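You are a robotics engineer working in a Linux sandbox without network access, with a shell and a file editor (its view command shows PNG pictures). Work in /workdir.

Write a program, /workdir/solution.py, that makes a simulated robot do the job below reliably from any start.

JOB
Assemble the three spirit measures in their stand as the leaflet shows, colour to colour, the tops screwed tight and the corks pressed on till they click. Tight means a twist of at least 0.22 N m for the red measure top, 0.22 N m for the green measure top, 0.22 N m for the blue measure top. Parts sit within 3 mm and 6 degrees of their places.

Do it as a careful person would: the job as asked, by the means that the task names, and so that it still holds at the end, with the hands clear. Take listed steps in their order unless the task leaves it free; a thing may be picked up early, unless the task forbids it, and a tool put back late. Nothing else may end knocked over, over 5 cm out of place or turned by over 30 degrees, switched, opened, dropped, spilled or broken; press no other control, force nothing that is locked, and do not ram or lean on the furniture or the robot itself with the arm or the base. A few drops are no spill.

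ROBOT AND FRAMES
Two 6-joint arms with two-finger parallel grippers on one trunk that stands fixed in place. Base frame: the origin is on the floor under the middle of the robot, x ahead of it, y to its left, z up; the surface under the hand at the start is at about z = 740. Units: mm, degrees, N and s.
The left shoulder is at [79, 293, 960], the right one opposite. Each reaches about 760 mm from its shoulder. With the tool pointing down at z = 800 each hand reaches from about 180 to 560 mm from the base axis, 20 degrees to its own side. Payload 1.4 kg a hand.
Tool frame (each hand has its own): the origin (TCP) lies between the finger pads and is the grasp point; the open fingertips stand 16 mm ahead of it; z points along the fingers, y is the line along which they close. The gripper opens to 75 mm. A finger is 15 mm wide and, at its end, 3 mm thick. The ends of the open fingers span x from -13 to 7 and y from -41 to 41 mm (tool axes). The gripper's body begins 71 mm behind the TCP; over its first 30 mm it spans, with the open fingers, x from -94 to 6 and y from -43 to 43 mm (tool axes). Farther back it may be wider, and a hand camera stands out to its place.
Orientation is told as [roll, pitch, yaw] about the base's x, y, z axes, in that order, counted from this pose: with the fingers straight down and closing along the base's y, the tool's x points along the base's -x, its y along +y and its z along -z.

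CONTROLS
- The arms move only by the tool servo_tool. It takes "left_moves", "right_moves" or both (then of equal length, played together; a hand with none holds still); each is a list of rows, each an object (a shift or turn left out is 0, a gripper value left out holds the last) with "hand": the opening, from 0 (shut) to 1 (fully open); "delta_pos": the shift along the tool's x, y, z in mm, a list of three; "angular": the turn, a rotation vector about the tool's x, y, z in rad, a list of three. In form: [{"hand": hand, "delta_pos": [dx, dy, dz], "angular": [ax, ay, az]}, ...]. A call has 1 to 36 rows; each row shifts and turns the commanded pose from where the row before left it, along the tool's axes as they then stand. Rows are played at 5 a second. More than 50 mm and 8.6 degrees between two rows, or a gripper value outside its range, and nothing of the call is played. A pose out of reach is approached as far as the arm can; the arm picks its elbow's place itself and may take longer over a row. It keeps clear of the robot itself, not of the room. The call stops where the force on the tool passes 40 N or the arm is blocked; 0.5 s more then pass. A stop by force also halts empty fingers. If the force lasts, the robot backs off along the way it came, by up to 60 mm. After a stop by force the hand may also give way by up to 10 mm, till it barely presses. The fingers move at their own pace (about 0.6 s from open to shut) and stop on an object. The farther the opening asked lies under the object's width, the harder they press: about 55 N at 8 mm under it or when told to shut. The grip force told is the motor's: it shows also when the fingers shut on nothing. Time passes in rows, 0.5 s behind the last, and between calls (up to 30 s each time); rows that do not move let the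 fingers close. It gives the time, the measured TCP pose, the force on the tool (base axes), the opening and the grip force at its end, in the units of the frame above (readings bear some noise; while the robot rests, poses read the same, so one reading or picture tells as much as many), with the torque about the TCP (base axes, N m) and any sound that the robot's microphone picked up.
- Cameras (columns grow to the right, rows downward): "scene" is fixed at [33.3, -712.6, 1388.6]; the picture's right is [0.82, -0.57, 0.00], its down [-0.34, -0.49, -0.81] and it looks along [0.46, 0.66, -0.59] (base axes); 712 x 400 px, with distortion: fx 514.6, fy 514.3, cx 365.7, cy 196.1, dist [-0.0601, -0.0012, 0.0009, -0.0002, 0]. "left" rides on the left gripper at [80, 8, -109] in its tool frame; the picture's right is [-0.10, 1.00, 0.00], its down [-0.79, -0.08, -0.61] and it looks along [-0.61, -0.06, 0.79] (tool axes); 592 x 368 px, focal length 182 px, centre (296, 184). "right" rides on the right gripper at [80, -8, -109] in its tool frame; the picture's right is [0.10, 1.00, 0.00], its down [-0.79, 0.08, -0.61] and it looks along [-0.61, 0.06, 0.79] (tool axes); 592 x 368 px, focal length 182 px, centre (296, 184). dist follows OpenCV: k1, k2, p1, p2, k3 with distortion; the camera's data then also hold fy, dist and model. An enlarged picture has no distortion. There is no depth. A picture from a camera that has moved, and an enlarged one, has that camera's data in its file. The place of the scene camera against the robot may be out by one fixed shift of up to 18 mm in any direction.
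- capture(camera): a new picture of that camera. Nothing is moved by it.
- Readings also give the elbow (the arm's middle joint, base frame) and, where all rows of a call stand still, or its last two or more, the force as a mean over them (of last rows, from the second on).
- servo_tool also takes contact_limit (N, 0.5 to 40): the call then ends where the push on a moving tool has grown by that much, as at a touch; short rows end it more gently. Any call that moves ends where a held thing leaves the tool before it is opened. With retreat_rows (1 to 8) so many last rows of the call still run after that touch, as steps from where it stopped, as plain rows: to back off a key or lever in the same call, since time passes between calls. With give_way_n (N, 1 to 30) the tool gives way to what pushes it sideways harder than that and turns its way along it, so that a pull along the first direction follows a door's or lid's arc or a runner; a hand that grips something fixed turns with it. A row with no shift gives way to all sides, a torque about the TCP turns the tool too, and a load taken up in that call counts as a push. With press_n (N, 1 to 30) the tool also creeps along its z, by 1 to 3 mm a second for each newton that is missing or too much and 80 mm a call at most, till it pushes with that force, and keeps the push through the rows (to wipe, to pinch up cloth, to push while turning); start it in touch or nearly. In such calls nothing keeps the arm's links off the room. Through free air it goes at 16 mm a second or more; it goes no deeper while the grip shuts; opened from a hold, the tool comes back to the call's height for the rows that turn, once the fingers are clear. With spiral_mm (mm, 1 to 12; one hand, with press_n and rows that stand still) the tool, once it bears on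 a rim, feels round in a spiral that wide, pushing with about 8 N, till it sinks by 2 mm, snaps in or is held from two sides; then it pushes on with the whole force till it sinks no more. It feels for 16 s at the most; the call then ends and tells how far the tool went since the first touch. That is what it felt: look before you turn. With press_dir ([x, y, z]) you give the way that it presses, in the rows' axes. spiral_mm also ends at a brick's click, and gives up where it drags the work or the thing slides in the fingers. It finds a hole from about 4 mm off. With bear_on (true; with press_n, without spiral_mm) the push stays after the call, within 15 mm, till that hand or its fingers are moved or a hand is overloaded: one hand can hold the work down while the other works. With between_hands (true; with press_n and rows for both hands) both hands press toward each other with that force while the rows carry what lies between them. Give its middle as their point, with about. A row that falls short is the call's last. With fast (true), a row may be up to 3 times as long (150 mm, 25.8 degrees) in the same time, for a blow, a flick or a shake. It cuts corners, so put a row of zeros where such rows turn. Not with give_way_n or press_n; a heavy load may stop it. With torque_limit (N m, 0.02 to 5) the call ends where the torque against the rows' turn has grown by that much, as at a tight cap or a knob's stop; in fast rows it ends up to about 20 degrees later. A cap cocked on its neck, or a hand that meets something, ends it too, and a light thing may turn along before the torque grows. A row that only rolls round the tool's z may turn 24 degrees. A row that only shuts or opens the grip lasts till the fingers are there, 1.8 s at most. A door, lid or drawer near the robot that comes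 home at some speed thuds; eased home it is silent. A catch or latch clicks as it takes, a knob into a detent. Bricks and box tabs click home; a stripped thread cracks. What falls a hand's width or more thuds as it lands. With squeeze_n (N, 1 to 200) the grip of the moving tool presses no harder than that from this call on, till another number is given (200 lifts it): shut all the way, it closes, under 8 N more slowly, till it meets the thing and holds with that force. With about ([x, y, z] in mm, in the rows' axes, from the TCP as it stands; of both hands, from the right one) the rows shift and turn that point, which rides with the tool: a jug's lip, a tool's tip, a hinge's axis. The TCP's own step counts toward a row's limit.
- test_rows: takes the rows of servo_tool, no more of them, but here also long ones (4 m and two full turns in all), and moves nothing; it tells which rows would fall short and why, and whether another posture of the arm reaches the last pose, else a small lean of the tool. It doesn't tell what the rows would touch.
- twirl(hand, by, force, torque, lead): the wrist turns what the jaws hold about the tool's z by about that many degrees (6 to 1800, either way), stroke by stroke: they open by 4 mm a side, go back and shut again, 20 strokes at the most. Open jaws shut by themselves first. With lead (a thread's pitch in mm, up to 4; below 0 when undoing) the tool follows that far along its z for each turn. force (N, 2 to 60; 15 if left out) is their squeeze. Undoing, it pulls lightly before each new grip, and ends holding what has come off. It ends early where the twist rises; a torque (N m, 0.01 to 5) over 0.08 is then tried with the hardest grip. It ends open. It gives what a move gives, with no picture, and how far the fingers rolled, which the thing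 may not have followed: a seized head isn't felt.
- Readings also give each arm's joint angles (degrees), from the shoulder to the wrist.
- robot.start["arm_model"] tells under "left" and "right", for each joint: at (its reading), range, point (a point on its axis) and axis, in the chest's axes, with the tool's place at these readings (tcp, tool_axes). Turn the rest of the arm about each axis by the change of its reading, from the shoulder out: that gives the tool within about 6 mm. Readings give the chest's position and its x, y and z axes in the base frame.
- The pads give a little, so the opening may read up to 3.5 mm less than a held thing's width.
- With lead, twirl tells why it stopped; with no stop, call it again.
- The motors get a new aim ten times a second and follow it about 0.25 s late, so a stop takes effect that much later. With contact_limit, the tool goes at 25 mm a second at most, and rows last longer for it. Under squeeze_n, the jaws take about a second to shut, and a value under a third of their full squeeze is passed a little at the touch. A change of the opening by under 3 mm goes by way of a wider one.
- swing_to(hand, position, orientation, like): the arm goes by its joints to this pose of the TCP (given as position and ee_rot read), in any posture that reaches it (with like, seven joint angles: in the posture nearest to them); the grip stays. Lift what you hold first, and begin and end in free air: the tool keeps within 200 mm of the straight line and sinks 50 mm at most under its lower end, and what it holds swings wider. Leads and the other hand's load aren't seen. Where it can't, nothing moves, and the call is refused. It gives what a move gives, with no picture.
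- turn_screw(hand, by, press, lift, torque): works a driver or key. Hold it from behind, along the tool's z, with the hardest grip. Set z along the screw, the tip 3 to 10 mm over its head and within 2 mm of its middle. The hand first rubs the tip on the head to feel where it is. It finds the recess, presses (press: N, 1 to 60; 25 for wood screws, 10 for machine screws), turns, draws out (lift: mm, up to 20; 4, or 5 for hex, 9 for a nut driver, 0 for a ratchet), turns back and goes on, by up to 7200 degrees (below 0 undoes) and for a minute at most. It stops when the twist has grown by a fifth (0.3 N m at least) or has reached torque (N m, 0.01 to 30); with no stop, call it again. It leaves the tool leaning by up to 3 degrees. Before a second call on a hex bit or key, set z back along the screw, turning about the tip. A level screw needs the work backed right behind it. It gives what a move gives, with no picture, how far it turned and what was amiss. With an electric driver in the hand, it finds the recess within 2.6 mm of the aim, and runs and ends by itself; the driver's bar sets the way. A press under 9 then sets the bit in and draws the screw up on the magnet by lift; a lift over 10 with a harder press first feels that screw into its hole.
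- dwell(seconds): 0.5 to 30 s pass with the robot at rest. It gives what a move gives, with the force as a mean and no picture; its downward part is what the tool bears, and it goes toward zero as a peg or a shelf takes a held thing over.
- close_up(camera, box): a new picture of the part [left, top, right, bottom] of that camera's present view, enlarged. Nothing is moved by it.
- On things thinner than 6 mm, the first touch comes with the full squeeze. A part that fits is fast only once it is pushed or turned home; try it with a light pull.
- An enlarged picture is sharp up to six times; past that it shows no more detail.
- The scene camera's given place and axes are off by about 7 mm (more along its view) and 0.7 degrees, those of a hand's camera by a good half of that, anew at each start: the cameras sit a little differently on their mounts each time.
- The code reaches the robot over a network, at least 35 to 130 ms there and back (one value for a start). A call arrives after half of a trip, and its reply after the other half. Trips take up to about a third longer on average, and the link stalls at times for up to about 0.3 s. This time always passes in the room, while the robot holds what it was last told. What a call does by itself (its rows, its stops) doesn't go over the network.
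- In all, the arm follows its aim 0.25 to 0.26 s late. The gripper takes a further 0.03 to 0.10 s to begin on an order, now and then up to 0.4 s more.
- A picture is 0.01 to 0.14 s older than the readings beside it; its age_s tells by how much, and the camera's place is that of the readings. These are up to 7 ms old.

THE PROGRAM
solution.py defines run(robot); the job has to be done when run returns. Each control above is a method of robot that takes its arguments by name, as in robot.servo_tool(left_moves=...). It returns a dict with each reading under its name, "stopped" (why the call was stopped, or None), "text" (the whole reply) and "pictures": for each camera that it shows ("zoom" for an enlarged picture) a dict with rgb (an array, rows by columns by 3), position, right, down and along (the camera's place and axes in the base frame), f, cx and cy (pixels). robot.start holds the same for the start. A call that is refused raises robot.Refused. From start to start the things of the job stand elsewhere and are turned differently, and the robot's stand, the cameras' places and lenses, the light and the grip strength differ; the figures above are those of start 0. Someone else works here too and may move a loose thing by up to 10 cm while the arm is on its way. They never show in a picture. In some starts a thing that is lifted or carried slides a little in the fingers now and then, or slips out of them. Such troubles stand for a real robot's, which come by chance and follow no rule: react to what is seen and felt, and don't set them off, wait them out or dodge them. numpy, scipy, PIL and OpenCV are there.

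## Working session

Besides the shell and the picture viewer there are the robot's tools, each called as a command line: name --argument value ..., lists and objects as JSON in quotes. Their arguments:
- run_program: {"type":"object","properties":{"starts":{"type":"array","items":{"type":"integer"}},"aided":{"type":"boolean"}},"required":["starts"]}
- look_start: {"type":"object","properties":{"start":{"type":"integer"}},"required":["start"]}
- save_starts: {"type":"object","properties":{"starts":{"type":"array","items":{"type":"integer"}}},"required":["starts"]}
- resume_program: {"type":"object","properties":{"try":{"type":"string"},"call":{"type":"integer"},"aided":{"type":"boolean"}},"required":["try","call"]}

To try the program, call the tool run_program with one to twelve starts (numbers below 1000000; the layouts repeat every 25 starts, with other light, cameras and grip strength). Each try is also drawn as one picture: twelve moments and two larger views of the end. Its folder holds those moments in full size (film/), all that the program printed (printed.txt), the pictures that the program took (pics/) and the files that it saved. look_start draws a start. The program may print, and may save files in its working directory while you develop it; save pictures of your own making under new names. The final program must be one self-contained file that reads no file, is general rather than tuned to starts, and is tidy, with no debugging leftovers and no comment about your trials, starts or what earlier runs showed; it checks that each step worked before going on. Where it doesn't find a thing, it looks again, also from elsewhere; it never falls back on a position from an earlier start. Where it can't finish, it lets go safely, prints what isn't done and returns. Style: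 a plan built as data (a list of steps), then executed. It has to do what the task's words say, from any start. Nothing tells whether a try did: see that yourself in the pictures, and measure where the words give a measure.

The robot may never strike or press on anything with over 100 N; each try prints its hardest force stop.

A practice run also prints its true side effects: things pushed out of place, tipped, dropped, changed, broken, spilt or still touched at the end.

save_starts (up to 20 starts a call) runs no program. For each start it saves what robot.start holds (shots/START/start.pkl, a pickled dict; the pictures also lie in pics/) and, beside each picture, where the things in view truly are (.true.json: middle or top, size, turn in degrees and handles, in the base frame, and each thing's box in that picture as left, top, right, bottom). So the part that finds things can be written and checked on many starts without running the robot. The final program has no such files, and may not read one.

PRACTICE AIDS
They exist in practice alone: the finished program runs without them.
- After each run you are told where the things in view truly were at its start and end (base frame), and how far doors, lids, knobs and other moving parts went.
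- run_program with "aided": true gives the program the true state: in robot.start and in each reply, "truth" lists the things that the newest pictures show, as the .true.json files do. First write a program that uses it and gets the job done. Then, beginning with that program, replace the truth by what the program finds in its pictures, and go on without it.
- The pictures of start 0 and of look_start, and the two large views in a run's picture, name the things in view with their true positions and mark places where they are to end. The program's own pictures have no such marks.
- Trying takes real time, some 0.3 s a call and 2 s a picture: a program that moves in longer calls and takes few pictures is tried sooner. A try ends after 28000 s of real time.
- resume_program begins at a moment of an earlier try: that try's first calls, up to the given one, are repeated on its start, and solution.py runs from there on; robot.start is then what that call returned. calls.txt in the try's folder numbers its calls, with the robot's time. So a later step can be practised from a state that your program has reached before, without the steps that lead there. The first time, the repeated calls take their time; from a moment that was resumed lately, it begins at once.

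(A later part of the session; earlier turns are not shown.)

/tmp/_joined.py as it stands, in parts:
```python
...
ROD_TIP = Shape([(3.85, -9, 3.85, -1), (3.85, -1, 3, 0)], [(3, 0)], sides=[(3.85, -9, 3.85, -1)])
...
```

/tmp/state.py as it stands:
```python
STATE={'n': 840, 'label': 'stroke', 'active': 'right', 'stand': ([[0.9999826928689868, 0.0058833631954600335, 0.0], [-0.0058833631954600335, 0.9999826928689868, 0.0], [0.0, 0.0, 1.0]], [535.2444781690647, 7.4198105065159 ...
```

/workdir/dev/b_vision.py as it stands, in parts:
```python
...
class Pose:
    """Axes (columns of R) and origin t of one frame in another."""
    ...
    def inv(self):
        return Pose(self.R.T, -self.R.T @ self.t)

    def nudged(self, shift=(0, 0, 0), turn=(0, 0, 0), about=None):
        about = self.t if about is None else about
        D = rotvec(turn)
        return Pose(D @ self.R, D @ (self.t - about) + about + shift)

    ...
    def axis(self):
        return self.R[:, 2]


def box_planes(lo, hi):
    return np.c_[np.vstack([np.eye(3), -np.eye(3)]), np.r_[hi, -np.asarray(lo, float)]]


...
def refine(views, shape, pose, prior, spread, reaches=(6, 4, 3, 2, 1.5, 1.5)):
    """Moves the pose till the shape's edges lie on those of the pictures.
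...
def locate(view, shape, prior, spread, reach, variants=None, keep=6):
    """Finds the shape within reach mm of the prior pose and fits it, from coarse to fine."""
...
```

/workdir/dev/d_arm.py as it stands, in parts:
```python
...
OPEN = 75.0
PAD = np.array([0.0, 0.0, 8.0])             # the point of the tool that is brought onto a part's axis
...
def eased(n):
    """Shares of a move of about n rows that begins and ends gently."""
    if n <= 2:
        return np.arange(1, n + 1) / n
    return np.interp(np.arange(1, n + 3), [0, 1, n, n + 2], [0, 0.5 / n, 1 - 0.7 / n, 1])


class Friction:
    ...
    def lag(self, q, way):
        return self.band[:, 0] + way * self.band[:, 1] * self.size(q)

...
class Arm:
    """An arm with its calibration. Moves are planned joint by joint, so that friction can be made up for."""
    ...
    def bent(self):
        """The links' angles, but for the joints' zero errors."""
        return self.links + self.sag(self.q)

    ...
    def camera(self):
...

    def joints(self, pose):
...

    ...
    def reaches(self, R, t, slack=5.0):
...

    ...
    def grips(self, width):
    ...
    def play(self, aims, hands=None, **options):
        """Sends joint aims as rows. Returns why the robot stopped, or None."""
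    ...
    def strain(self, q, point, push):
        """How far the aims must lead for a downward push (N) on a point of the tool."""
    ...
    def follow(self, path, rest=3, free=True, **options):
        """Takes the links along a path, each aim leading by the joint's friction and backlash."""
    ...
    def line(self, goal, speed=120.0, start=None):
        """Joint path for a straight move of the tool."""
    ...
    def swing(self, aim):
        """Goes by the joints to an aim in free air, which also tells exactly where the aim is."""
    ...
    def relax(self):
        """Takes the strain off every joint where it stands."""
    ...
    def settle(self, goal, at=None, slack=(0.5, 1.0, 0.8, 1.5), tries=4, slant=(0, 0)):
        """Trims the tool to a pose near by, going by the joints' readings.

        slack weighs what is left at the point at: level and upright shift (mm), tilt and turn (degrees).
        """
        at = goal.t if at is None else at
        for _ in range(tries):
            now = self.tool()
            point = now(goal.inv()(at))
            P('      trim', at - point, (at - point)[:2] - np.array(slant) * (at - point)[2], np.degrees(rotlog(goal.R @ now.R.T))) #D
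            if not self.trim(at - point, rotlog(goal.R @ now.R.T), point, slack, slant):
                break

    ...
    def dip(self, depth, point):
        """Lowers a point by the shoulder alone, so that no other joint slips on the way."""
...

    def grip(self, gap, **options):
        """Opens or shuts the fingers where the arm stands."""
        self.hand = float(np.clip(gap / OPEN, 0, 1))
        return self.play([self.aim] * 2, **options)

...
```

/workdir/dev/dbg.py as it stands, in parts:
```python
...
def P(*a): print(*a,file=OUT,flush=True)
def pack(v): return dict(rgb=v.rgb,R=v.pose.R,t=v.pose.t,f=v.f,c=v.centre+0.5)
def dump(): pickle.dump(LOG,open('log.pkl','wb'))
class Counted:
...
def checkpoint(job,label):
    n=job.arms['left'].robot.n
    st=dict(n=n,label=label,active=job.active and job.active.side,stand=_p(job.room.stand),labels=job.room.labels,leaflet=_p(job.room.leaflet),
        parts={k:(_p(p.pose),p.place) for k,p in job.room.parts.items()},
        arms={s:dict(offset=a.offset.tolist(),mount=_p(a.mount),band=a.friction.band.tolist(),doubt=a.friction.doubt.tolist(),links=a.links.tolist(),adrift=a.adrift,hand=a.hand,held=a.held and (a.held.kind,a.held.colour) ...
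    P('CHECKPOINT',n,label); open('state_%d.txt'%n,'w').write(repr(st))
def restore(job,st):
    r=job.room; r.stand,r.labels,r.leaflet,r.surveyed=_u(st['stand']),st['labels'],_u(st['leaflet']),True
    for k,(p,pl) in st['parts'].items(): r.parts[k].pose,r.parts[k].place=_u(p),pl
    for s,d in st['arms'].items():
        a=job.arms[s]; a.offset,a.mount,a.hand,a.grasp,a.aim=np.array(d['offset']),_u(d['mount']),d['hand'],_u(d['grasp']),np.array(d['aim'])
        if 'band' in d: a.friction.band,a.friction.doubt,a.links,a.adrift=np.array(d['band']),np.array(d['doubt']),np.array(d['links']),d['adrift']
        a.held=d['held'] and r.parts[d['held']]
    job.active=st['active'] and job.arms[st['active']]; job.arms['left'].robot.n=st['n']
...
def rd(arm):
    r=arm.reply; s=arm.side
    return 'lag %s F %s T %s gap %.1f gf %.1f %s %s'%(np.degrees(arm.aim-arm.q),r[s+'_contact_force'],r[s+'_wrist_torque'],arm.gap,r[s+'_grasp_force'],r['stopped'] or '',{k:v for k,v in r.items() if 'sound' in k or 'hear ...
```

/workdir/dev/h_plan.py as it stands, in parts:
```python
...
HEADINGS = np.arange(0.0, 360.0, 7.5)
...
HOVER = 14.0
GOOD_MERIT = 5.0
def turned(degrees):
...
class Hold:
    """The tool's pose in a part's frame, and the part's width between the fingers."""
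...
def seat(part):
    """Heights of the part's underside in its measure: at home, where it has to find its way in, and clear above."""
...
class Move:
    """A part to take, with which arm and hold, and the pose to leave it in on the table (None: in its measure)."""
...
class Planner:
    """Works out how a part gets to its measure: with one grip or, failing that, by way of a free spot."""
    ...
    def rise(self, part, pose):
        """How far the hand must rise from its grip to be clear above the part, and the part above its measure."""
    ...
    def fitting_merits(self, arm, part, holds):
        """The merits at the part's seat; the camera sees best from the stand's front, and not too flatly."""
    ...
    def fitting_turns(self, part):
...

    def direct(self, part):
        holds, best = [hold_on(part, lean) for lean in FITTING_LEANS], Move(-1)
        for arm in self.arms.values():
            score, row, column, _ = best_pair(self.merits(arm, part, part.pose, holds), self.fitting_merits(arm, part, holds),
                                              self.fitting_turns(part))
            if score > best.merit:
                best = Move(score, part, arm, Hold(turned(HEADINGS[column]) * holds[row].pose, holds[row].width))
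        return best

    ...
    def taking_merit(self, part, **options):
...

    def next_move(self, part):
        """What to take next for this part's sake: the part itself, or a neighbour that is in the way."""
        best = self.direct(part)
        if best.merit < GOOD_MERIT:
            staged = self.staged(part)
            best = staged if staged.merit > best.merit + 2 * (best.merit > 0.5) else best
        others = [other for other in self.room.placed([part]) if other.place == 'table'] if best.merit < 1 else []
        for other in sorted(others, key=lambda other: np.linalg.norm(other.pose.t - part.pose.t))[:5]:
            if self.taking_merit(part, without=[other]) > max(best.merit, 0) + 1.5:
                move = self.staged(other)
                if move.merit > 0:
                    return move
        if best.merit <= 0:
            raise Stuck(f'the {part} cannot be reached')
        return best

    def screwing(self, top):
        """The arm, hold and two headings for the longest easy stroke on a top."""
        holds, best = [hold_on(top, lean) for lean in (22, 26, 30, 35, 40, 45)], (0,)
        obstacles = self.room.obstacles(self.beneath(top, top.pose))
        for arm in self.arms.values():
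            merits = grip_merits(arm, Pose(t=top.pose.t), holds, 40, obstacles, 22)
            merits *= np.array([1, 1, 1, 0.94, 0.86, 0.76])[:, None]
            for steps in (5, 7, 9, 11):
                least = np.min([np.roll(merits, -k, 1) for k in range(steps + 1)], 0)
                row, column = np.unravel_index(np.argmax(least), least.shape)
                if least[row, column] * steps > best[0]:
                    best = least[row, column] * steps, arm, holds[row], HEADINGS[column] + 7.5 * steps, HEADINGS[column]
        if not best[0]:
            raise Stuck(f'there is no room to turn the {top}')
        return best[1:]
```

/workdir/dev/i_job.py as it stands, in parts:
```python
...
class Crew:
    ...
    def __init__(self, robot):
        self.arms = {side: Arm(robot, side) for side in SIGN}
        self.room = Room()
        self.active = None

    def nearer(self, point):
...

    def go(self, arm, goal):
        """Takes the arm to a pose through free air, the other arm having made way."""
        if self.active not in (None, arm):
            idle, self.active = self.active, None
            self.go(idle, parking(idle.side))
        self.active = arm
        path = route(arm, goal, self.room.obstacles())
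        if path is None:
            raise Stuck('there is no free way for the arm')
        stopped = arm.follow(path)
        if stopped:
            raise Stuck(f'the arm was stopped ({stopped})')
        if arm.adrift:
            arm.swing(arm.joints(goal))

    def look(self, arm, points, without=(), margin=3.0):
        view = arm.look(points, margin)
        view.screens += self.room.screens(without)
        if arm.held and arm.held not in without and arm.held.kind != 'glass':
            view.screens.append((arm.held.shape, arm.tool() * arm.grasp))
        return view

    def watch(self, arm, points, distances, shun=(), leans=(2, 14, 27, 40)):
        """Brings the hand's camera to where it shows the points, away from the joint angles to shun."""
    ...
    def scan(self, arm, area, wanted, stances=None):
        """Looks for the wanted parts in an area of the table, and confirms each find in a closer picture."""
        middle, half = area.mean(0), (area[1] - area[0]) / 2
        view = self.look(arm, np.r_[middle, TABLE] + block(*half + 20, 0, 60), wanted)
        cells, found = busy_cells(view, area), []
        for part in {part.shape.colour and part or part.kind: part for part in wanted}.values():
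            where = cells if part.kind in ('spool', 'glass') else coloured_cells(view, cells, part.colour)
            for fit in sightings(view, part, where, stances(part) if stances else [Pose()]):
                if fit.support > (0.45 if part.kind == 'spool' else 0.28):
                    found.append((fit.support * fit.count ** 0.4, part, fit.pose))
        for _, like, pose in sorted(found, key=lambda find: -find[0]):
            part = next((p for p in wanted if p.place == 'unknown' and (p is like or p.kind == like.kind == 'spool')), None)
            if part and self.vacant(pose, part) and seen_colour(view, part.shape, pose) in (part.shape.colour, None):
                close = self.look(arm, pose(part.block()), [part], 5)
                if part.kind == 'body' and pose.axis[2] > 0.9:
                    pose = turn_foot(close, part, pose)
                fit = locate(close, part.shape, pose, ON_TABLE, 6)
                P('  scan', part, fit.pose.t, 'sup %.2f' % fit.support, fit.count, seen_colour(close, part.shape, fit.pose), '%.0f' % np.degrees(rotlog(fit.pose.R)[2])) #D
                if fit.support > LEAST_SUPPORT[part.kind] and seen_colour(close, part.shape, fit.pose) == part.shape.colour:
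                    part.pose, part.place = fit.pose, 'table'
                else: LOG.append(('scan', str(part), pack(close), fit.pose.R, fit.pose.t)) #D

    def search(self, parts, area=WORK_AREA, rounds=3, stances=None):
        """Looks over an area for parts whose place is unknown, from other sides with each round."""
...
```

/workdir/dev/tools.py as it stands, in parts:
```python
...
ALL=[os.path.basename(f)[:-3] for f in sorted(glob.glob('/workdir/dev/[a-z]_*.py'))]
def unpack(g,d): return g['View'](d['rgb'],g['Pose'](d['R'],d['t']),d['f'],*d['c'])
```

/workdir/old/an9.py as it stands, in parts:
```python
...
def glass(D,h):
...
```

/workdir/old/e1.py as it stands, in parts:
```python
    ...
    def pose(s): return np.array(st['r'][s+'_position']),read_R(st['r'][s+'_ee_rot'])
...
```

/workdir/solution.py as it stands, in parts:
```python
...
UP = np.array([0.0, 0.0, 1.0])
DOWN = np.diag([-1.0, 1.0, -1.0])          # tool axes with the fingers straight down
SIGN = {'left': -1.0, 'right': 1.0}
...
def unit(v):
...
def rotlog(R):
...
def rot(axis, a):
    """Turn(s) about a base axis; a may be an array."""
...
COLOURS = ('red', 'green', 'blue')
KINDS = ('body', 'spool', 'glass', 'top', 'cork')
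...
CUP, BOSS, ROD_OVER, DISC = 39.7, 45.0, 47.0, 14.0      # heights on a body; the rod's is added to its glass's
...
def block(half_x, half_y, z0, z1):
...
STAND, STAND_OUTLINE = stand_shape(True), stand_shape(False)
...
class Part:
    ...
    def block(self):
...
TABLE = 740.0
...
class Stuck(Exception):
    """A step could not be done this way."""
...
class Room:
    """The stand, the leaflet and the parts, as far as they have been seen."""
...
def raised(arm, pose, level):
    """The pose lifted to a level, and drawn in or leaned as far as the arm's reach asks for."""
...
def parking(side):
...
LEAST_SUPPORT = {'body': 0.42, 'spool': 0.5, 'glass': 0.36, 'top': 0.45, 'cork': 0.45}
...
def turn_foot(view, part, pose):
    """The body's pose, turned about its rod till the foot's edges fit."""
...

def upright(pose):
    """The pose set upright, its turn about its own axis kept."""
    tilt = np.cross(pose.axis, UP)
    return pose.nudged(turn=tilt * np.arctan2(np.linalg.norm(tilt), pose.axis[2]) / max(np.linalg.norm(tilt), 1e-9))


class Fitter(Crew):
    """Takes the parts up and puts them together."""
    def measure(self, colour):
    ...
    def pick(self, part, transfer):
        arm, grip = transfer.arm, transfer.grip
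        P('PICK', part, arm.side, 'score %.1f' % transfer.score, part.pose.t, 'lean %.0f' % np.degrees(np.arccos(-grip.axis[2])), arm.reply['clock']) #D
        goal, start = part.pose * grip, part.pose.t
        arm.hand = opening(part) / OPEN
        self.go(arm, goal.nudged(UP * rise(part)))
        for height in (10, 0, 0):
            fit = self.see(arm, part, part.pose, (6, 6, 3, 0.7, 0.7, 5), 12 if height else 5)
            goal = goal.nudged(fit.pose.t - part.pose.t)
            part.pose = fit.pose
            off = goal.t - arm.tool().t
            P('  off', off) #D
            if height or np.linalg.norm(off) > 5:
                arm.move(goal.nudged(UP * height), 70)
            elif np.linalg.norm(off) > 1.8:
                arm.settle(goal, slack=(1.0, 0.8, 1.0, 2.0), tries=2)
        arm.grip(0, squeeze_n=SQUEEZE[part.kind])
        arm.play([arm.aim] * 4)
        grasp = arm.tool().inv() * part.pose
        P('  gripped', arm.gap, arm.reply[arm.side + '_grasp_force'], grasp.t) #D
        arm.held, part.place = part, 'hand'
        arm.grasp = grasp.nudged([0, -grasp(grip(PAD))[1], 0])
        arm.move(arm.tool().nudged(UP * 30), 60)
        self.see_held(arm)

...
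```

```bash
cd /workdir
cat > dev/j_work.py <<'E'


# ---------------------------------------------------------------- taking parts up and setting them down
SQUEEZE = {'body': 45.0, 'spool': 35.0, 'glass': 25.0, 'top': 35.0, 'cork': 30.0}
SEEN = 0.33      # the least support of a fit close by


def angle_between(a, b):
    return np.degrees(np.arccos(np.clip(a @ b, -1, 1)))


class Handler(Crew):
    """Finds, takes, carries and sets down single parts."""

    def __init__(self, robot):
        super().__init__(robot)
        self.planner = Planner(self.arms, self.room)

    def see(self, arm, part, expected, spread, reach, spans=((0, np.inf),)):
        """Fits a part near its expected pose, with one enlarged picture for each stretch of it."""
        views = [self.look(arm, expected(part.block(*span)), [part], 4 + 0.6 * reach) for span in spans]
        fit = locate(views[0], part.shape, expected, spread, reach)
        if part.kind == 'body' and part.place != 'stand' and fit.support > 0.25:
            other = turn_foot(views[0], part, fit.pose)
            if angle_between(other.R[:, 0], fit.pose.R[:, 0]) > 4:
                fit = max(fit, refine(views[:1], part.shape, other, other, spread), key=lambda fit: fit.support)
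        if len(views) > 1:
            fit = refine(views, part.shape, fit.pose, expected, spread, (4, 2, 1.5, 1.5))
        P('   see', part, 'sup %.2f' % fit.support, fit.count, fit.pose.t - expected.t, np.degrees(rotlog(fit.pose.R @ expected.R.T))) #D
        LOG.append(('see', part.kind, part.colour, part.place, pack(views[0]), fit.pose.R, fit.pose.t, expected.R, expected.t, arm.gap, arm.tool().R, arm.tool().t, arm.side, arm.bent(), fit.support, arm.reply['clock'])) #D
        return fit

    def lose(self, part, why):
        """Forgets where a part is, but for the place where it was last."""
        for arm in self.arms.values():
            if arm.held is part:
                arm.held, part.pose = None, arm.tool() * arm.grasp
        part.place = 'unknown'
        raise Stuck(f'the {part} {why}')

    def see_held(self, arm):
        """Checks that the part is still in the fingers, and measures how it sits there. Gives its pose."""
        part, tool = arm.held, arm.tool()
        if arm.gap < 2.5:
            self.lose(part, 'has slipped out of the fingers')
        expected, spans = tool * arm.grasp, [(0, BOSS + 5 if part.kind == 'body' else np.inf)]
        fit = self.see(arm, part, expected, (3, 3, 3, 2, 2, 3), 5, spans)
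        if fit.support < 0.45:
            view = self.look(arm, expected(part.block(*spans[0])), [part], 30)
            swung = [expected.nudged(turn=tool.R[:, 1] * np.radians(k), about=tool(PAD)) for k in range(-42, 43, 6)]
            rough = locate(view, part.shape, expected, (12, 12, 12, 4, 4, 4), 20, swung)
            fit = max(fit, self.see(arm, part, rough.pose, (4, 4, 4, 4, 4, 4), 5, spans), key=lambda fit: fit.support)
        if fit.support < SEEN:
            raise Stuck(f'the {part} is not seen in the fingers')
        arm.grasp = tool.inv() * fit.pose
        return fit.pose

    def find(self, part):
        """Looks for a part round the place where it was last, then on the whole table."""
        if part.pose:
            self.search([part], part.pose.t[:2] + [[-112, -112], [112, 112]], 2)
        self.search([part])
        if part.place == 'unknown':
            raise Stuck(f'the {part} was not found')

    def pick(self, move):
        arm, part = move.arm, move.part
        P('PICK', part, arm.side, 'merit %.1f' % move.merit, part.pose.t, 'lean %.0f' % np.degrees(np.arccos(-move.hold.pose.axis[2])), 'staging' if move.target else '', arm.reply['clock']) #D
        goal, lift = part.pose * move.hold.pose, self.planner.rise(part, part.pose)
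        self.go(arm, goal.nudged(UP * lift), move.hold.width + 22)
        for height in (10, 0, 0, 0):
            fit = self.see(arm, part, part.pose, (6, 6, 3, 0.7, 0.7, 5), 12 if height else 5)
            if fit.support < (LEAST_SUPPORT[part.kind] if height else SEEN):
                self.lose(part, 'is not where it was')
            turn = angle_between(fit.pose.R[:, 0], part.pose.R[:, 0])
            goal, part.pose = goal.nudged(fit.pose.t - part.pose.t), fit.pose
            if turn > 10:
                raise Stuck(f'the {part} has been turned')
            off = np.linalg.norm(goal.t - arm.tool().t)
            P('  off', goal.t - arm.tool().t) #D
            if height or off > 5:
                self.shift(arm, goal.nudged(UP * height), 70)
            elif off > 1.8:
                arm.settle(goal, slack=(1.0, 0.8, 1.0, 2.0), tries=3)
            if not height and off < 3.5:
                break
        arm.grip(0, squeeze_n=SQUEEZE[part.kind])
        arm.wait(4)
        P('  gripped', arm.gap, arm.reply[arm.side + '_grasp_force'], goal.t - arm.tool().t) #D
        if not arm.grips(move.hold.width):
            arm.grip(move.hold.width + 22)
            raise Stuck(f'the fingers missed the {part}')
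        grasp = arm.tool().inv() * part.pose
        arm.grasp = grasp.nudged([0, -grasp(move.hold.pose(PAD))[1], 0])
        arm.held, arm.width, part.place = part, move.hold.width, 'hand'
        self.shift(arm, arm.tool().nudged(UP * (lift if lift > 80 else 30)), 60)
        self.see_held(arm)

    def tool_for(self, arm, place, like):
        """The tool's pose that has the held part at this place, a round part turned to keep the tool like the given one."""
        turn = (place.inv() * like * arm.grasp).R
        angle = np.arctan2(turn[1, 0] - turn[0, 1], turn[0, 0] + turn[1, 1])
        angle = np.round(angle / np.pi) * np.pi if arm.held.kind == 'body' else angle
        return place * Pose(rot(2, angle)) * arm.grasp.inv()

    def let_go(self, arm, place):
        part = arm.held
        part.pose = arm.tool() * arm.grasp
        arm.relax()
        arm.grip(arm.gap + 16)
        arm.wait(2)
        arm.held, part.place = None, place

    def withdraw(self, arm, part):
        """Lifts the hand straight up, clear of a part."""
        self.shift(arm, raised(arm, arm.tool(), arm.tool().t[2] + self.planner.rise(part, part.pose) - 10), 70)

    def set_down(self, arm):
        """Stands the held part on a free spot of the table."""
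        part, hold = arm.held, Hold(arm.grasp.inv(), arm.width)
        move = self.planner.staged(part, [(arm, [hold], 20.0 * (HEADINGS == 0)[None])])
        if move.merit <= 0:
            raise Stuck(f'there is no place to set the {part} down')
        P('SET DOWN', part, move.target.t, 'merit %.1f' % move.merit, arm.reply['clock']) #D
        self.go(arm, move.target.nudged(UP * HOVER) * arm.grasp.inv())
        self.see_held(arm)
        self.shift(arm, move.target.nudged(UP * 4) * arm.grasp.inv(), 30)
        arm.settle(move.target.nudged(UP * 3) * arm.grasp.inv(), move.target.t, (3.0, 1.5, 1.0, 6.0), 3)
        point = (arm.tool() * arm.grasp).t
        arm.dip(point[2] - TABLE + 3, point)
        P('  down', (arm.tool() * arm.grasp).t - move.target.t) #D
        self.let_go(arm, 'table')
        fit = self.see(arm, part, upright(part.pose), (4, 4, 3, 0.7, 0.7, 5), 6)
        if fit.support < SEEN:
            self.lose(part, 'did not stay where it was set down')
        part.pose = fit.pose
        self.withdraw(arm, part)

    def stage(self, move):
        self.pick(move)
        self.set_down(move.arm)

    def make_room(self):
        """Fetches the parts that the growing measures would shut in."""
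        parts = list(self.room.parts.values())
        for i, part in enumerate(parts):
            if part.place == 'unknown':
                self.find(part)
            later = self.planner.taking_merit(part, finished=True, without=parts[:i])
            if later < 3 and self.planner.taking_merit(part, without=parts[:i]) > later + 1:
                self.stage(self.planner.next_move(part, staged=True))

    def fetch(self, part):
        """Gets a part into a hand, held so that it can go into its measure. Gives that arm."""
        for _ in range(6):
            arm = self.active
            if arm.held is part and self.planner.fitting_pose(arm):
                return arm
            if arm.held:
                self.set_down(arm)
            if part.place == 'unknown':
                self.find(part)
            move = self.planner.next_move(part)
            self.stage(move) if move.target else self.pick(move)
        raise Stuck(f'no good grip on the {part} was found')
E
cat > dev/k_fit.py <<'E'


# ---------------------------------------------------------------- putting the measures together
AIM_WITHIN = {'body': 0.7, 'spool': 0.4, 'glass': 0.8, 'top': 0.4, 'cork': 0.5}
RESTS_OVER = {'top': 4.6, 'cork': 2.5}       # above home, before it is screwed or pressed
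BIASES = (0.0, 0.9, -0.9, 0.0, 1.7, -1.7)    # where to try along the line of sight, which a picture tells least well
IN_STAND = (4, 4, 3, 0.5, 0.5, 2)
LEAD = 1.5
TIGHT = 0.42                                 # N m beyond the joints' friction; 0.22 is asked for


class Fitter(Handler):
    """Puts the parts in place, screws the tops and presses the corks."""

    def __init__(self, robot):
        super().__init__(robot)
        self.rod_offset = np.zeros(3)        # of the rod's tip from the axis of the glass round it

    def see_pocket(self, arm, colour):
        pocket = self.room.pocket(colour)
        view = self.look(arm, pocket(block(45, 50, -5, 12)))
        view.screens = [screen for screen in view.screens if screen[0] is not STAND]
        fit = locate(view, STAND, self.room.stand, (4, 4, 3, 0.5, 0.5, 1), 6)
        P('   stand sup %.2f' % fit.support, fit.pose.t - self.room.stand.t, np.degrees(rotlog(fit.pose.R @ self.room.stand.R.T))) #D
        if fit.support < SEEN:
            raise Stuck('the stand is not seen')
        return fit.pose * self.room.stand.inv() * pocket

    def see_base(self, arm, part):
        """The frame of the part's measure, on the floor of its pocket, as told by what the part goes onto."""
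        if part.kind == 'body':
            return self.see_pocket(arm, part.colour)
        under = self.room.parts[{'top': 'glass', 'cork': 'top'}.get(part.kind, 'body'), part.colour]
        spans = {'spool': [(15, BOSS + 5), (under.height - 25, np.inf)], 'glass': [(10, BOSS + 5)]}
        fit = self.see(arm, under, under.pose, IN_STAND, 7, spans.get(part.kind, [(0, np.inf)]))
        if fit.support < SEEN:
            raise Stuck(f'the {under} is not seen in its place')
        return fit.pose.nudged(self.rod_offset * (part.kind == 'top')) * Pose(t=-UP * seat(under)[0])

    def see_rod(self, arm, top):
        """The glass has some play round the rod, so the rod's tip is looked for by itself."""
        self.rod_offset = np.zeros(3)
        expected = self.see_base(arm, top) * Pose(t=UP * seat(top)[1])
        view = self.look(arm, expected(block(6, 6, -9, 1)), self.room.measure(top.colour)[:3])
        fit = locate(view, ROD_TIP, expected, (1.2, 1.2, 0.02, 0.1, 0.1, 0.1), 3)
        P('   rod sup %.2f' % fit.support, fit.count, fit.pose.t - expected.t, 'ray', unit(expected.t - view.pose.t)) #D
        LOG.append(('rod', pack(view), fit.pose.R, fit.pose.t, expected.t)) #D
        if fit.support > SEEN:
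            self.rod_offset = fit.pose.t - expected.t

    def see_both(self, arm):
        """The frame of the held part's measure, and the part's own pose."""
        now = self.see_held(arm)
        return self.see_base(arm, arm.held), now

    def line_up(self, arm, like, bias):
        """Brings the held part to just above where a dip of the shoulder takes it in. Gives the measure's frame."""
        part, within = arm.held, AIM_WITHIN[arm.held.kind]
        for attempt in range(7):
            base, now = self.see_both(arm)
            base = base.nudged(bias * unit(now.t - arm.camera().t))
            goal = self.tool_for(arm, base * Pose(t=UP * seat(part)[1]), like)
            place, slant = goal * arm.grasp, arm.slant(now.t)
            shift, turn = place.t - now.t, np.degrees(np.linalg.norm(rotlog(place.R @ now.R.T)))
            miss = np.linalg.norm(shift[:2] - slant * shift[2])
            P('  align', shift[:2] - slant * shift[2], 'gap %.1f' % -shift[2], np.degrees(rotlog(place.R @ now.R.T))) #D
            if miss < within * (1 + 0.15 * attempt) and -6.5 < shift[2] < -0.5 and turn < 2.2 + 0.1 * attempt:
                return base
            hover = 3.5 * np.r_[slant, 1]
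            if np.linalg.norm(shift + hover) > 5 or turn > 3:
                self.shift(arm, goal.nudged(hover + UP), 40)
            slack = (0.5 * within, 1.6, 1.0, 1.0 if part.kind == 'body' else 5.0)
            arm.settle(goal.nudged(hover), place.t + hover, slack, 12, slant)
        raise Stuck(f'the {part} could not be lined up')

    def height(self, arm):
        base, now = self.see_both(arm)
        P('  at', base.inv()(now.t) - UP * seat(arm.held)[0], 'tilt %.1f' % angle_between(base.axis, now.axis), 'F', arm.reply[arm.side + '_contact_force']) #D
        return base.inv()(now.t)[2]

    def insert(self, arm, like):
        """Tries the held part on, lightly, till it is seen to have gone in. Gives the measure's frame."""
        part, entry, tried = arm.held, seat(arm.held)[1], []
        untried, bias = list(BIASES[1:]), BIASES[0]
        while True:
            base = self.line_up(arm, like, bias)
            point = (arm.tool() * arm.grasp).t
            arm.dip(base.inv()(point)[2] - entry + 6, point)
            over = self.height(arm) - entry
            if -1.5 < over < -0.6:
                arm.dip(7, point)
                over = self.height(arm) - entry
            P('  DIP', part.kind, 'bias %.1f over %.1f' % (bias, over), 'IN' if over < -1.5 else 'MISS') #D
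            if over < -1.5:
                return base
            arm.dip(-5, point)
            tried.append(bias)
            bias = np.clip(over / unit(point - arm.camera().t)[2], -2.5, 2.5)      # as the height of the touch tells it
            if part.kind == 'body' or min(abs(bias - old) for old in tried) < 0.6:
                if not untried:
                    raise Stuck(f'the {part} does not go in')
                bias = untried.pop(0)

    def lower(self, arm, base, like):
        part = arm.held
        rest = seat(part)[0] + RESTS_OVER.get(part.kind, 0)
        for deeper in (0.5, 2, 4, 7):
            if deeper > 0.5 or base.inv()((arm.tool() * arm.grasp).t)[2] > rest + 1.5:
                self.shift(arm, self.tool_for(arm, base * Pose(t=UP * (rest - deeper)), like), 30, free=False)
            if self.height(arm) < rest + 1.3:
                return
        raise Stuck(f'the {part} does not go all the way down')

    def press(self, arm):
        """Pushes the held cork down, a little harder each time, till it clicks."""
        q = arm.links.copy()
        for push in (3, 5, 7, 10, 13, 16):
            if 'snap' not in arm.heard:
                arm.play([q + arm.friction.lag(q, 0) + arm.strain(q, arm.grasp.t, push)] * 4)
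                P('  press', push, rd(arm)) #D
        arm.relax()
        if 'snap' not in arm.heard and self.height(arm) > seat(arm.held)[0] + 0.7:
            raise Stuck(f'the {arm.held} does not click')

    def sits(self, arm, part, over=0.0):
        """Whether a part is seen in its place, at most so far above it; notes its pose."""
        fit = self.see(arm, part, part.pose, (3, 3, 3, 2, 2, 3), 6, [(0, BOSS + 5 if part.kind == 'body' else np.inf)])
        if fit.support < SEEN:
            return False
        inside = self.see_base(arm, part).inv() * fit.pose
        off, tilt = inside.t - UP * seat(part)[0], angle_between(inside.axis, UP)
        P('  SITS', part, off, 'tilt %.1f' % tilt) #D
        part.pose = self.room.pocket(part.colour) * inside
        return np.linalg.norm(off[:2]) < 3 and -2 < off[2] < over + 1.6 and tilt < 3.5

    def fit(self, kind, colour):
        part = self.room.parts[kind, colour]
        if part.place == 'stand':
            if self.sits_from_afar(part, RESTS_OVER['top'] * (kind == 'top')):
                return
            part.place = 'table'
        arm = self.fetch(part)
        P('FIT', part, arm.reply['clock']) #D
        like = self.planner.fitting_pose(arm)
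        self.go(arm, like.nudged(UP * (seat(part)[2] - seat(part)[0])))
        arm.heard.clear()
        if kind == 'top':
            self.see_rod(arm, part)
        if kind == 'glass':
            self.shift(arm, self.tool_for(arm, self.see_both(arm)[0] * Pose(t=UP * (BOSS + HOVER)), like), 50)
        self.lower(arm, self.insert(arm, like), like)
        if kind == 'cork':
            self.press(arm)
        self.let_go(arm, 'stand')
        sits = self.sits(arm, part, RESTS_OVER['top'] * (kind == 'top'))
        self.withdraw(arm, part)
        if not sits:
            raise Stuck(f'the {part} does not sit in its place')

    def sits_from_afar(self, part, over=0.0):
        arm, eyes = self.nearer(part.pose.t), []
        for _ in range(2):
            self.watch(arm, part.pose(part.block()), (170, 210), eyes, (14, 27, 40))
            eyes.append(arm.camera().t)
            if self.sits(arm, part, over):
                return True
        return False

    def see_top(self, arm, top):
        """Notes where the top stands; gives the gap between it and its glass."""
        fit = self.see(arm, top, top.pose, (4, 4, 3, 1, 1, 3), 7)
        if fit.support < SEEN or angle_between(fit.pose.axis, UP) > 5:
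            raise Stuck(f'the {top} is not seen upright in its place')
        top.pose = Pose(t=fit.pose.t)
        return self.see_base(arm, top).inv()(fit.pose.t)[2] - seat(top)[0]

    def arc(self, arm, start, axis, degrees, sink=0.0):
        """The joint path that turns the tool clockwise about an upright axis."""
        shares = eased(int(abs(degrees) / 7.5) + 1)
        return [arm.joints(start.nudged(-UP * sink * share, -UP * np.radians(degrees * share), axis)) for share in shares]

    def tighten(self, arm, top, degrees, idle):
        """Turns on in small steps and feels for the twist. Gives the twist beyond the idle readings."""
        start, angle, twist = arm.tool(), 0.0, 0.0
        while angle < degrees and twist < TIGHT:
            angle += 9.0 if twist < 0.1 else 3.0
            arm.follow(self.arc(arm, start, top.pose.t, angle, 1.0)[-1:], 2, False)
            twist = arm.twist() - (np.median(idle) if idle else 0.15)
            idle += [arm.twist()] if twist < 0.08 else []
            P('    turn %.0f twist %.2f' % (angle, twist), rd(arm)) #D
            if arm.reply['stopped']:
                break
        return twist

    def screw(self, colour):
        """Screws a top down stroke by stroke: with a light grip while it runs free, with a firm one at the end."""
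        top = self.room.parts['top', colour]
        arm, hold, first, last = self.planner.screwing(top)
        P('SCREW', colour, arm.side, 'lean %.0f' % np.degrees(np.arccos(-hold.pose.axis[2])), first, last, arm.reply['clock']) #D
        stroke, run, idle, twists = first - last, 0.0, [], []

        def grip_at(heading):
            return Pose(t=top.pose.t) * turned(heading) * hold.pose

        self.go(arm, grip_at(first).nudged(UP * 40), hold.width + 16)
        self.see_top(arm, top)
        self.shift(arm, grip_at(first), 60)
        while max(twists, default=0) < TIGHT and sum(twist > 0.3 for twist in twists) < 3:
            gap = self.see_top(arm, top)
            P('  STROKE run %.0f gap %.2f' % (run, gap), grip_at(first).t - arm.tool().t) #D
            if run > 2600:
                raise Stuck(f'the {top} does not get tight')
            if np.linalg.norm(grip_at(first)(PAD) - arm.tool()(PAD)) > 1.2:
                arm.settle(grip_at(first), grip_at(first)(PAD), (0.6, 0.8, 1.0, 3.0), 4)
            near = gap < 1.4 or run > 780
            arm.grip(0, squeeze_n=50 if near else 6)
            arm.wait(3)
            if not arm.grips(hold.width):
                raise Stuck(f'the fingers missed the {top}')
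            if near:
                twists.append(self.tighten(arm, top, stroke, idle))
            else:
                arm.follow(self.arc(arm, arm.tool(), top.pose.t, stroke, 1.3), free=False)
                idle.append(arm.twist())
                P('    end', rd(arm)) #D
            run += stroke
            arm.relax()
            arm.grip(hold.width + 16)
            if arm.adrift:
                arm.swing(arm.q)
            done = np.degrees(rotlog(grip_at(first).R @ arm.tool().R.T)[2])
            arm.follow(self.arc(arm, grip_at(first - done), top.pose.t, -done))
        gap = self.see_top(arm, top)
        P('  TIGHT', twists, 'gap %.2f' % gap) #D
        self.withdraw(arm, top)
        if gap > 1.2:
            raise Stuck(f'the {top} has jammed before it was down')
E
cat > dev/l_main.py <<'E'

    def recover(self):
        """After a step has gone wrong: opens an empty hand and lifts the hand clear."""
        arm = self.active
        if arm is None:
            return
        if arm.held and arm.gap < 2.5:
            arm.held.pose, arm.held.place, arm.held = arm.tool() * arm.grasp, 'unknown', None
        arm.relax()
        if not arm.held:
            arm.grip(min(arm.gap + 14, OPEN))
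        up = raised(arm, arm.tool(), min(arm.tool().t[2] + 90, 920))
        if up:
            arm.move(up, 50)

    def clear(self):
        """Sets down what is still held, and takes the hands away."""
        if self.active and self.active.held:
            self.set_down(self.active)
        if self.active:
            self.go(self.active, parking(self.active.side))


# ---------------------------------------------------------------- the job
def plan():
    """The steps in the leaflet's order: (what it is, the measure that it belongs to, method, arguments)."""
    steps = [('finding the stand and the parts', None, 'survey', ()), ('making room', None, 'make_room', ())]
    for kind, colour in itertools.product(KINDS, COLOURS):
        steps.append((f'fitting the {colour} measure\'s {kind}', colour, 'fit', (kind, colour)))
        if kind == 'top':
            steps.append((f'screwing the {colour} top tight', colour, 'screw', (colour,)))
    return steps + [('taking the hands away', None, 'clear', ())]


def attempt(job, method, arguments, tries=6):
    """Runs a step till it has worked. Gives None, or what went wrong last."""
    for _ in range(tries):
        try:
            checkpoint(job, '%s %s' % (method, arguments)) #D
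            return getattr(job, method)(*arguments)
        except (Stuck, job.robot.Refused) as error:
            trouble = error
            P('TROUBLE', error, job.active and job.active.reply['clock']) #D
            job.recover()
    return trouble


def run(robot):
    robot = Counted(robot) #D
    job, given_up = Fitter(robot), set()
    steps = plan()
    if 'STATE' in globals(): restore(job, STATE); steps = steps[['%s %s' % s[2:] for s in steps].index(STATE['label']):][:globals().get('STEPS', 99)] #D
    for title, colour, method, arguments in steps:
        trouble = 'an earlier step failed' if colour in given_up else attempt(job, method, arguments)
        if trouble:
            print(f'Not done: {title} ({trouble}).')
            given_up |= {colour} if colour else set(COLOURS) if method == 'survey' else set()
        dump() #D
    if not given_up:
        print('The three measures are assembled.')
    P('END', job.active.reply['clock'], robot.n) #D
E
python3 - <<'E'
p='/workdir/dev/i_job.py'; s=open(p).read()
s=s.replace('''        self.arms = {side: Arm(robot, side) for side in SIGN}
        self.room = Room()
''','''        self.robot, self.room = robot, Room()
        self.arms = {side: Arm(robot, side) for side in SIGN}
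''')
s=s.replace('''    def go(self, arm, goal):
        """Takes the arm to a pose through free air, the other arm having made way."""
''','''    def go(self, arm, goal, gap=None):
        """Takes the arm to a pose through free air, the other arm having made way; opens the fingers to gap."""
''')
s=s.replace('''        self.active = arm
        path = route''','''        self.active = arm
        if gap:
            arm.grip(gap)
        path = route''')
s=s.replace('''    def look(self, arm, points, without''','''    def shift(self, arm, goal, speed, **options):
        """Moves the tool in a straight line."""
        if goal is None or not arm.reaches(goal.R, goal.t, -1):
            raise Stuck('the place is out of reach')
        stopped = arm.move(goal, speed, **options)
        if stopped:
            raise Stuck(f'the arm was stopped ({stopped})')

    def look(self, arm, points, without''')
open(p,'w').write(s)
p='/workdir/dev/d_arm.py'; s=open(p).read()
s=s.replace('''    def grip(self, gap, **options):''','''    def wait(self, rows):
        return self.play([self.aim] * rows)

    def grip(self, gap, **options):''')
s=s.replace('''            P('      trim', at - point, (at - point)[:2] - np.array(slant) * (at - point)[2], np.degrees(rotlog(goal.R @ now.R.T))) #D
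''','''            self.trims = getattr(self, 'trims', 0) + 1 #D
''')
open(p,'w').write(s)
p='/workdir/dev/b_vision.py'; s=open(p).read()
s=s.replace('''def box_planes(lo, hi):''','''def upright(pose):
    """The pose set upright, its turn about its own axis kept."""
    tilt = np.cross(pose.axis, UP)
    return pose.nudged(turn=tilt * np.arctan2(np.linalg.norm(tilt), pose.axis[2]) / max(np.linalg.norm(tilt), 1e-9))


def box_planes(lo, hi):''')
open(p,'w').write(s)
p='/workdir/dev/h_plan.py'; s=open(p).read()
s=s.replace('''    def direct(self, part):''','''    def fitting_pose(self, arm):
        """The best pose of the tool with the part that it holds at home; None if there is none."""
        part, hold = arm.held, Hold(arm.grasp.inv(), arm.width)
        merits = self.fitting_merits(arm, part, [hold])[0]
        best = max(self.fitting_turns(part), key=lambda turn: merits[turn])
        home = self.room.pocket(part.colour) * Pose(t=UP * seat(part)[0])
        return home * turned(HEADINGS[best]) * hold.pose if merits[best] > 0 else None

    def direct(self, part):''')
s=s.replace('''    def next_move(self, part):
        """What to take next for this part's sake: the part itself, or a neighbour that is in the way."""
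        best = self.direct(part)
        if best.merit < GOOD_MERIT:
            staged = self.staged(part)
            best = staged if staged.merit > best.merit + 2 * (best.merit > 0.5) else best
''','''    def next_move(self, part, staged=False):
        """What to take next for this part's sake: the part itself, or a neighbour that is in the way."""
        best = Move(-1) if staged else self.direct(part)
        if best.merit < GOOD_MERIT:
            move = self.staged(part)
            best = move if move.merit > best.merit + 2 * (best.merit > 0.5) else best
''')
s=s.replace("(22, 26, 30, 35, 40, 45)], (0,)","(22, 26, 30, 35, 40, 45, 50)], (0,)").replace("[1, 1, 1, 0.94, 0.86, 0.76]","[1, 1, 1, 0.94, 0.86, 0.76, 0.64]")
open(p,'w').write(s)
p='/workdir/dev/dbg.py'; s=open(p).read()
s=s.replace("def pack(v): return dict(rgb=v.rgb,","def pack(v): return dict(jpg=cv2.imencode('.jpg',v.rgb,[1,96,cv2.IMWRITE_JPEG_SAMPLING_FACTOR,cv2.IMWRITE_JPEG_SAMPLING_FACTOR_444])[1],")
s=s.replace("hand=a.hand,","hand=a.hand,width=a.width,").replace("        a.held=d['held']","        a.width=d.get('width',0); a.held=d['held']")
s=s.replace("P('CHECKPOINT',n,label);","P('CHECKPOINT',n,label,'trims',sum(getattr(a,'trims',0) for a in job.arms.values()));")
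s=s.replace("st=dict(n=n,label=label,","st=dict(n=n,label=label,surveyed=job.room.surveyed,")
open(p,'w').write(s)
p='/workdir/dev/tools.py'; s=open(p).read()
s=s.replace("g['View'](d['rgb'],","g['View'](d['rgb'] if 'rgb' in d else cv2.imdecode(d['jpg'],1),")
open(p,'w').write(s)
E
cat > build.sh <<'E'
#!/bin/bash
cd /workdir; cat dev/[a-z]_*.py dev/dbg.py "$@" > solution.py; python3 -c "import ast;ast.parse(open('/workdir/solution.py').read())"
E
cat > rb.sh <<'E'
#!/bin/bash
# rb.sh run call [steps] : build with a saved state
cd /workdir; echo "STATE=$(cat runs/$1/state_$2.txt)" > /tmp/state.py; echo "STEPS=${3:-99}" >> /tmp/state.py; ./build.sh /tmp/state.py
E
./build.sh; python3 -c "
import cv2; print(cv2.__version__, cv2.IMWRITE_JPEG_SAMPLING_FACTOR)"; python3 -m pyflakes solution.py
```

```text
4.12.0 7
python3.13: No module named pyflakes
```

```bash
cd /workdir; cat > lint.py <<'E'
import dis,builtins,ast,sys,os,re
src=open('/workdir/solution.py').read(); os.chdir('/tmp'); g={}
co=compile(src,'s','exec'); exec(co,g)
def walk(c):
    for i in dis.get_instructions(c):
        if i.opname=='LOAD_GLOBAL' and i.argval not in g and not hasattr(builtins,i.argval): print('undefined',i.argval,c.co_name)
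    for k in c.co_consts:
        if hasattr(k,'co_code'): walk(k)
walk(co)
t=ast.parse(src); defs={n.name for n in ast.walk(t) if isinstance(n,(ast.FunctionDef,ast.ClassDef))}
stores={n.attr for n in ast.walk(t) if isinstance(n,ast.Attribute) and isinstance(n.ctx,ast.Store)}
for n in ast.walk(t):
    if isinstance(n,ast.Attribute) and isinstance(n.value,ast.Name) and n.value.id in('self','arm','job','part','move','hold','top') and n.attr not in defs|stores: print('attr?',n.value.id,n.attr,n.lineno)
for d in list(defs)+[k for k in g if k.isupper()]:
    if len(re.findall(r'\b'+d+r'\b',src))<2 and not d.startswith('__'): print('unused',d)
E
python3 lint.py
```

```text
undefined STATE run
undefined STATE run
unused LEAD
```

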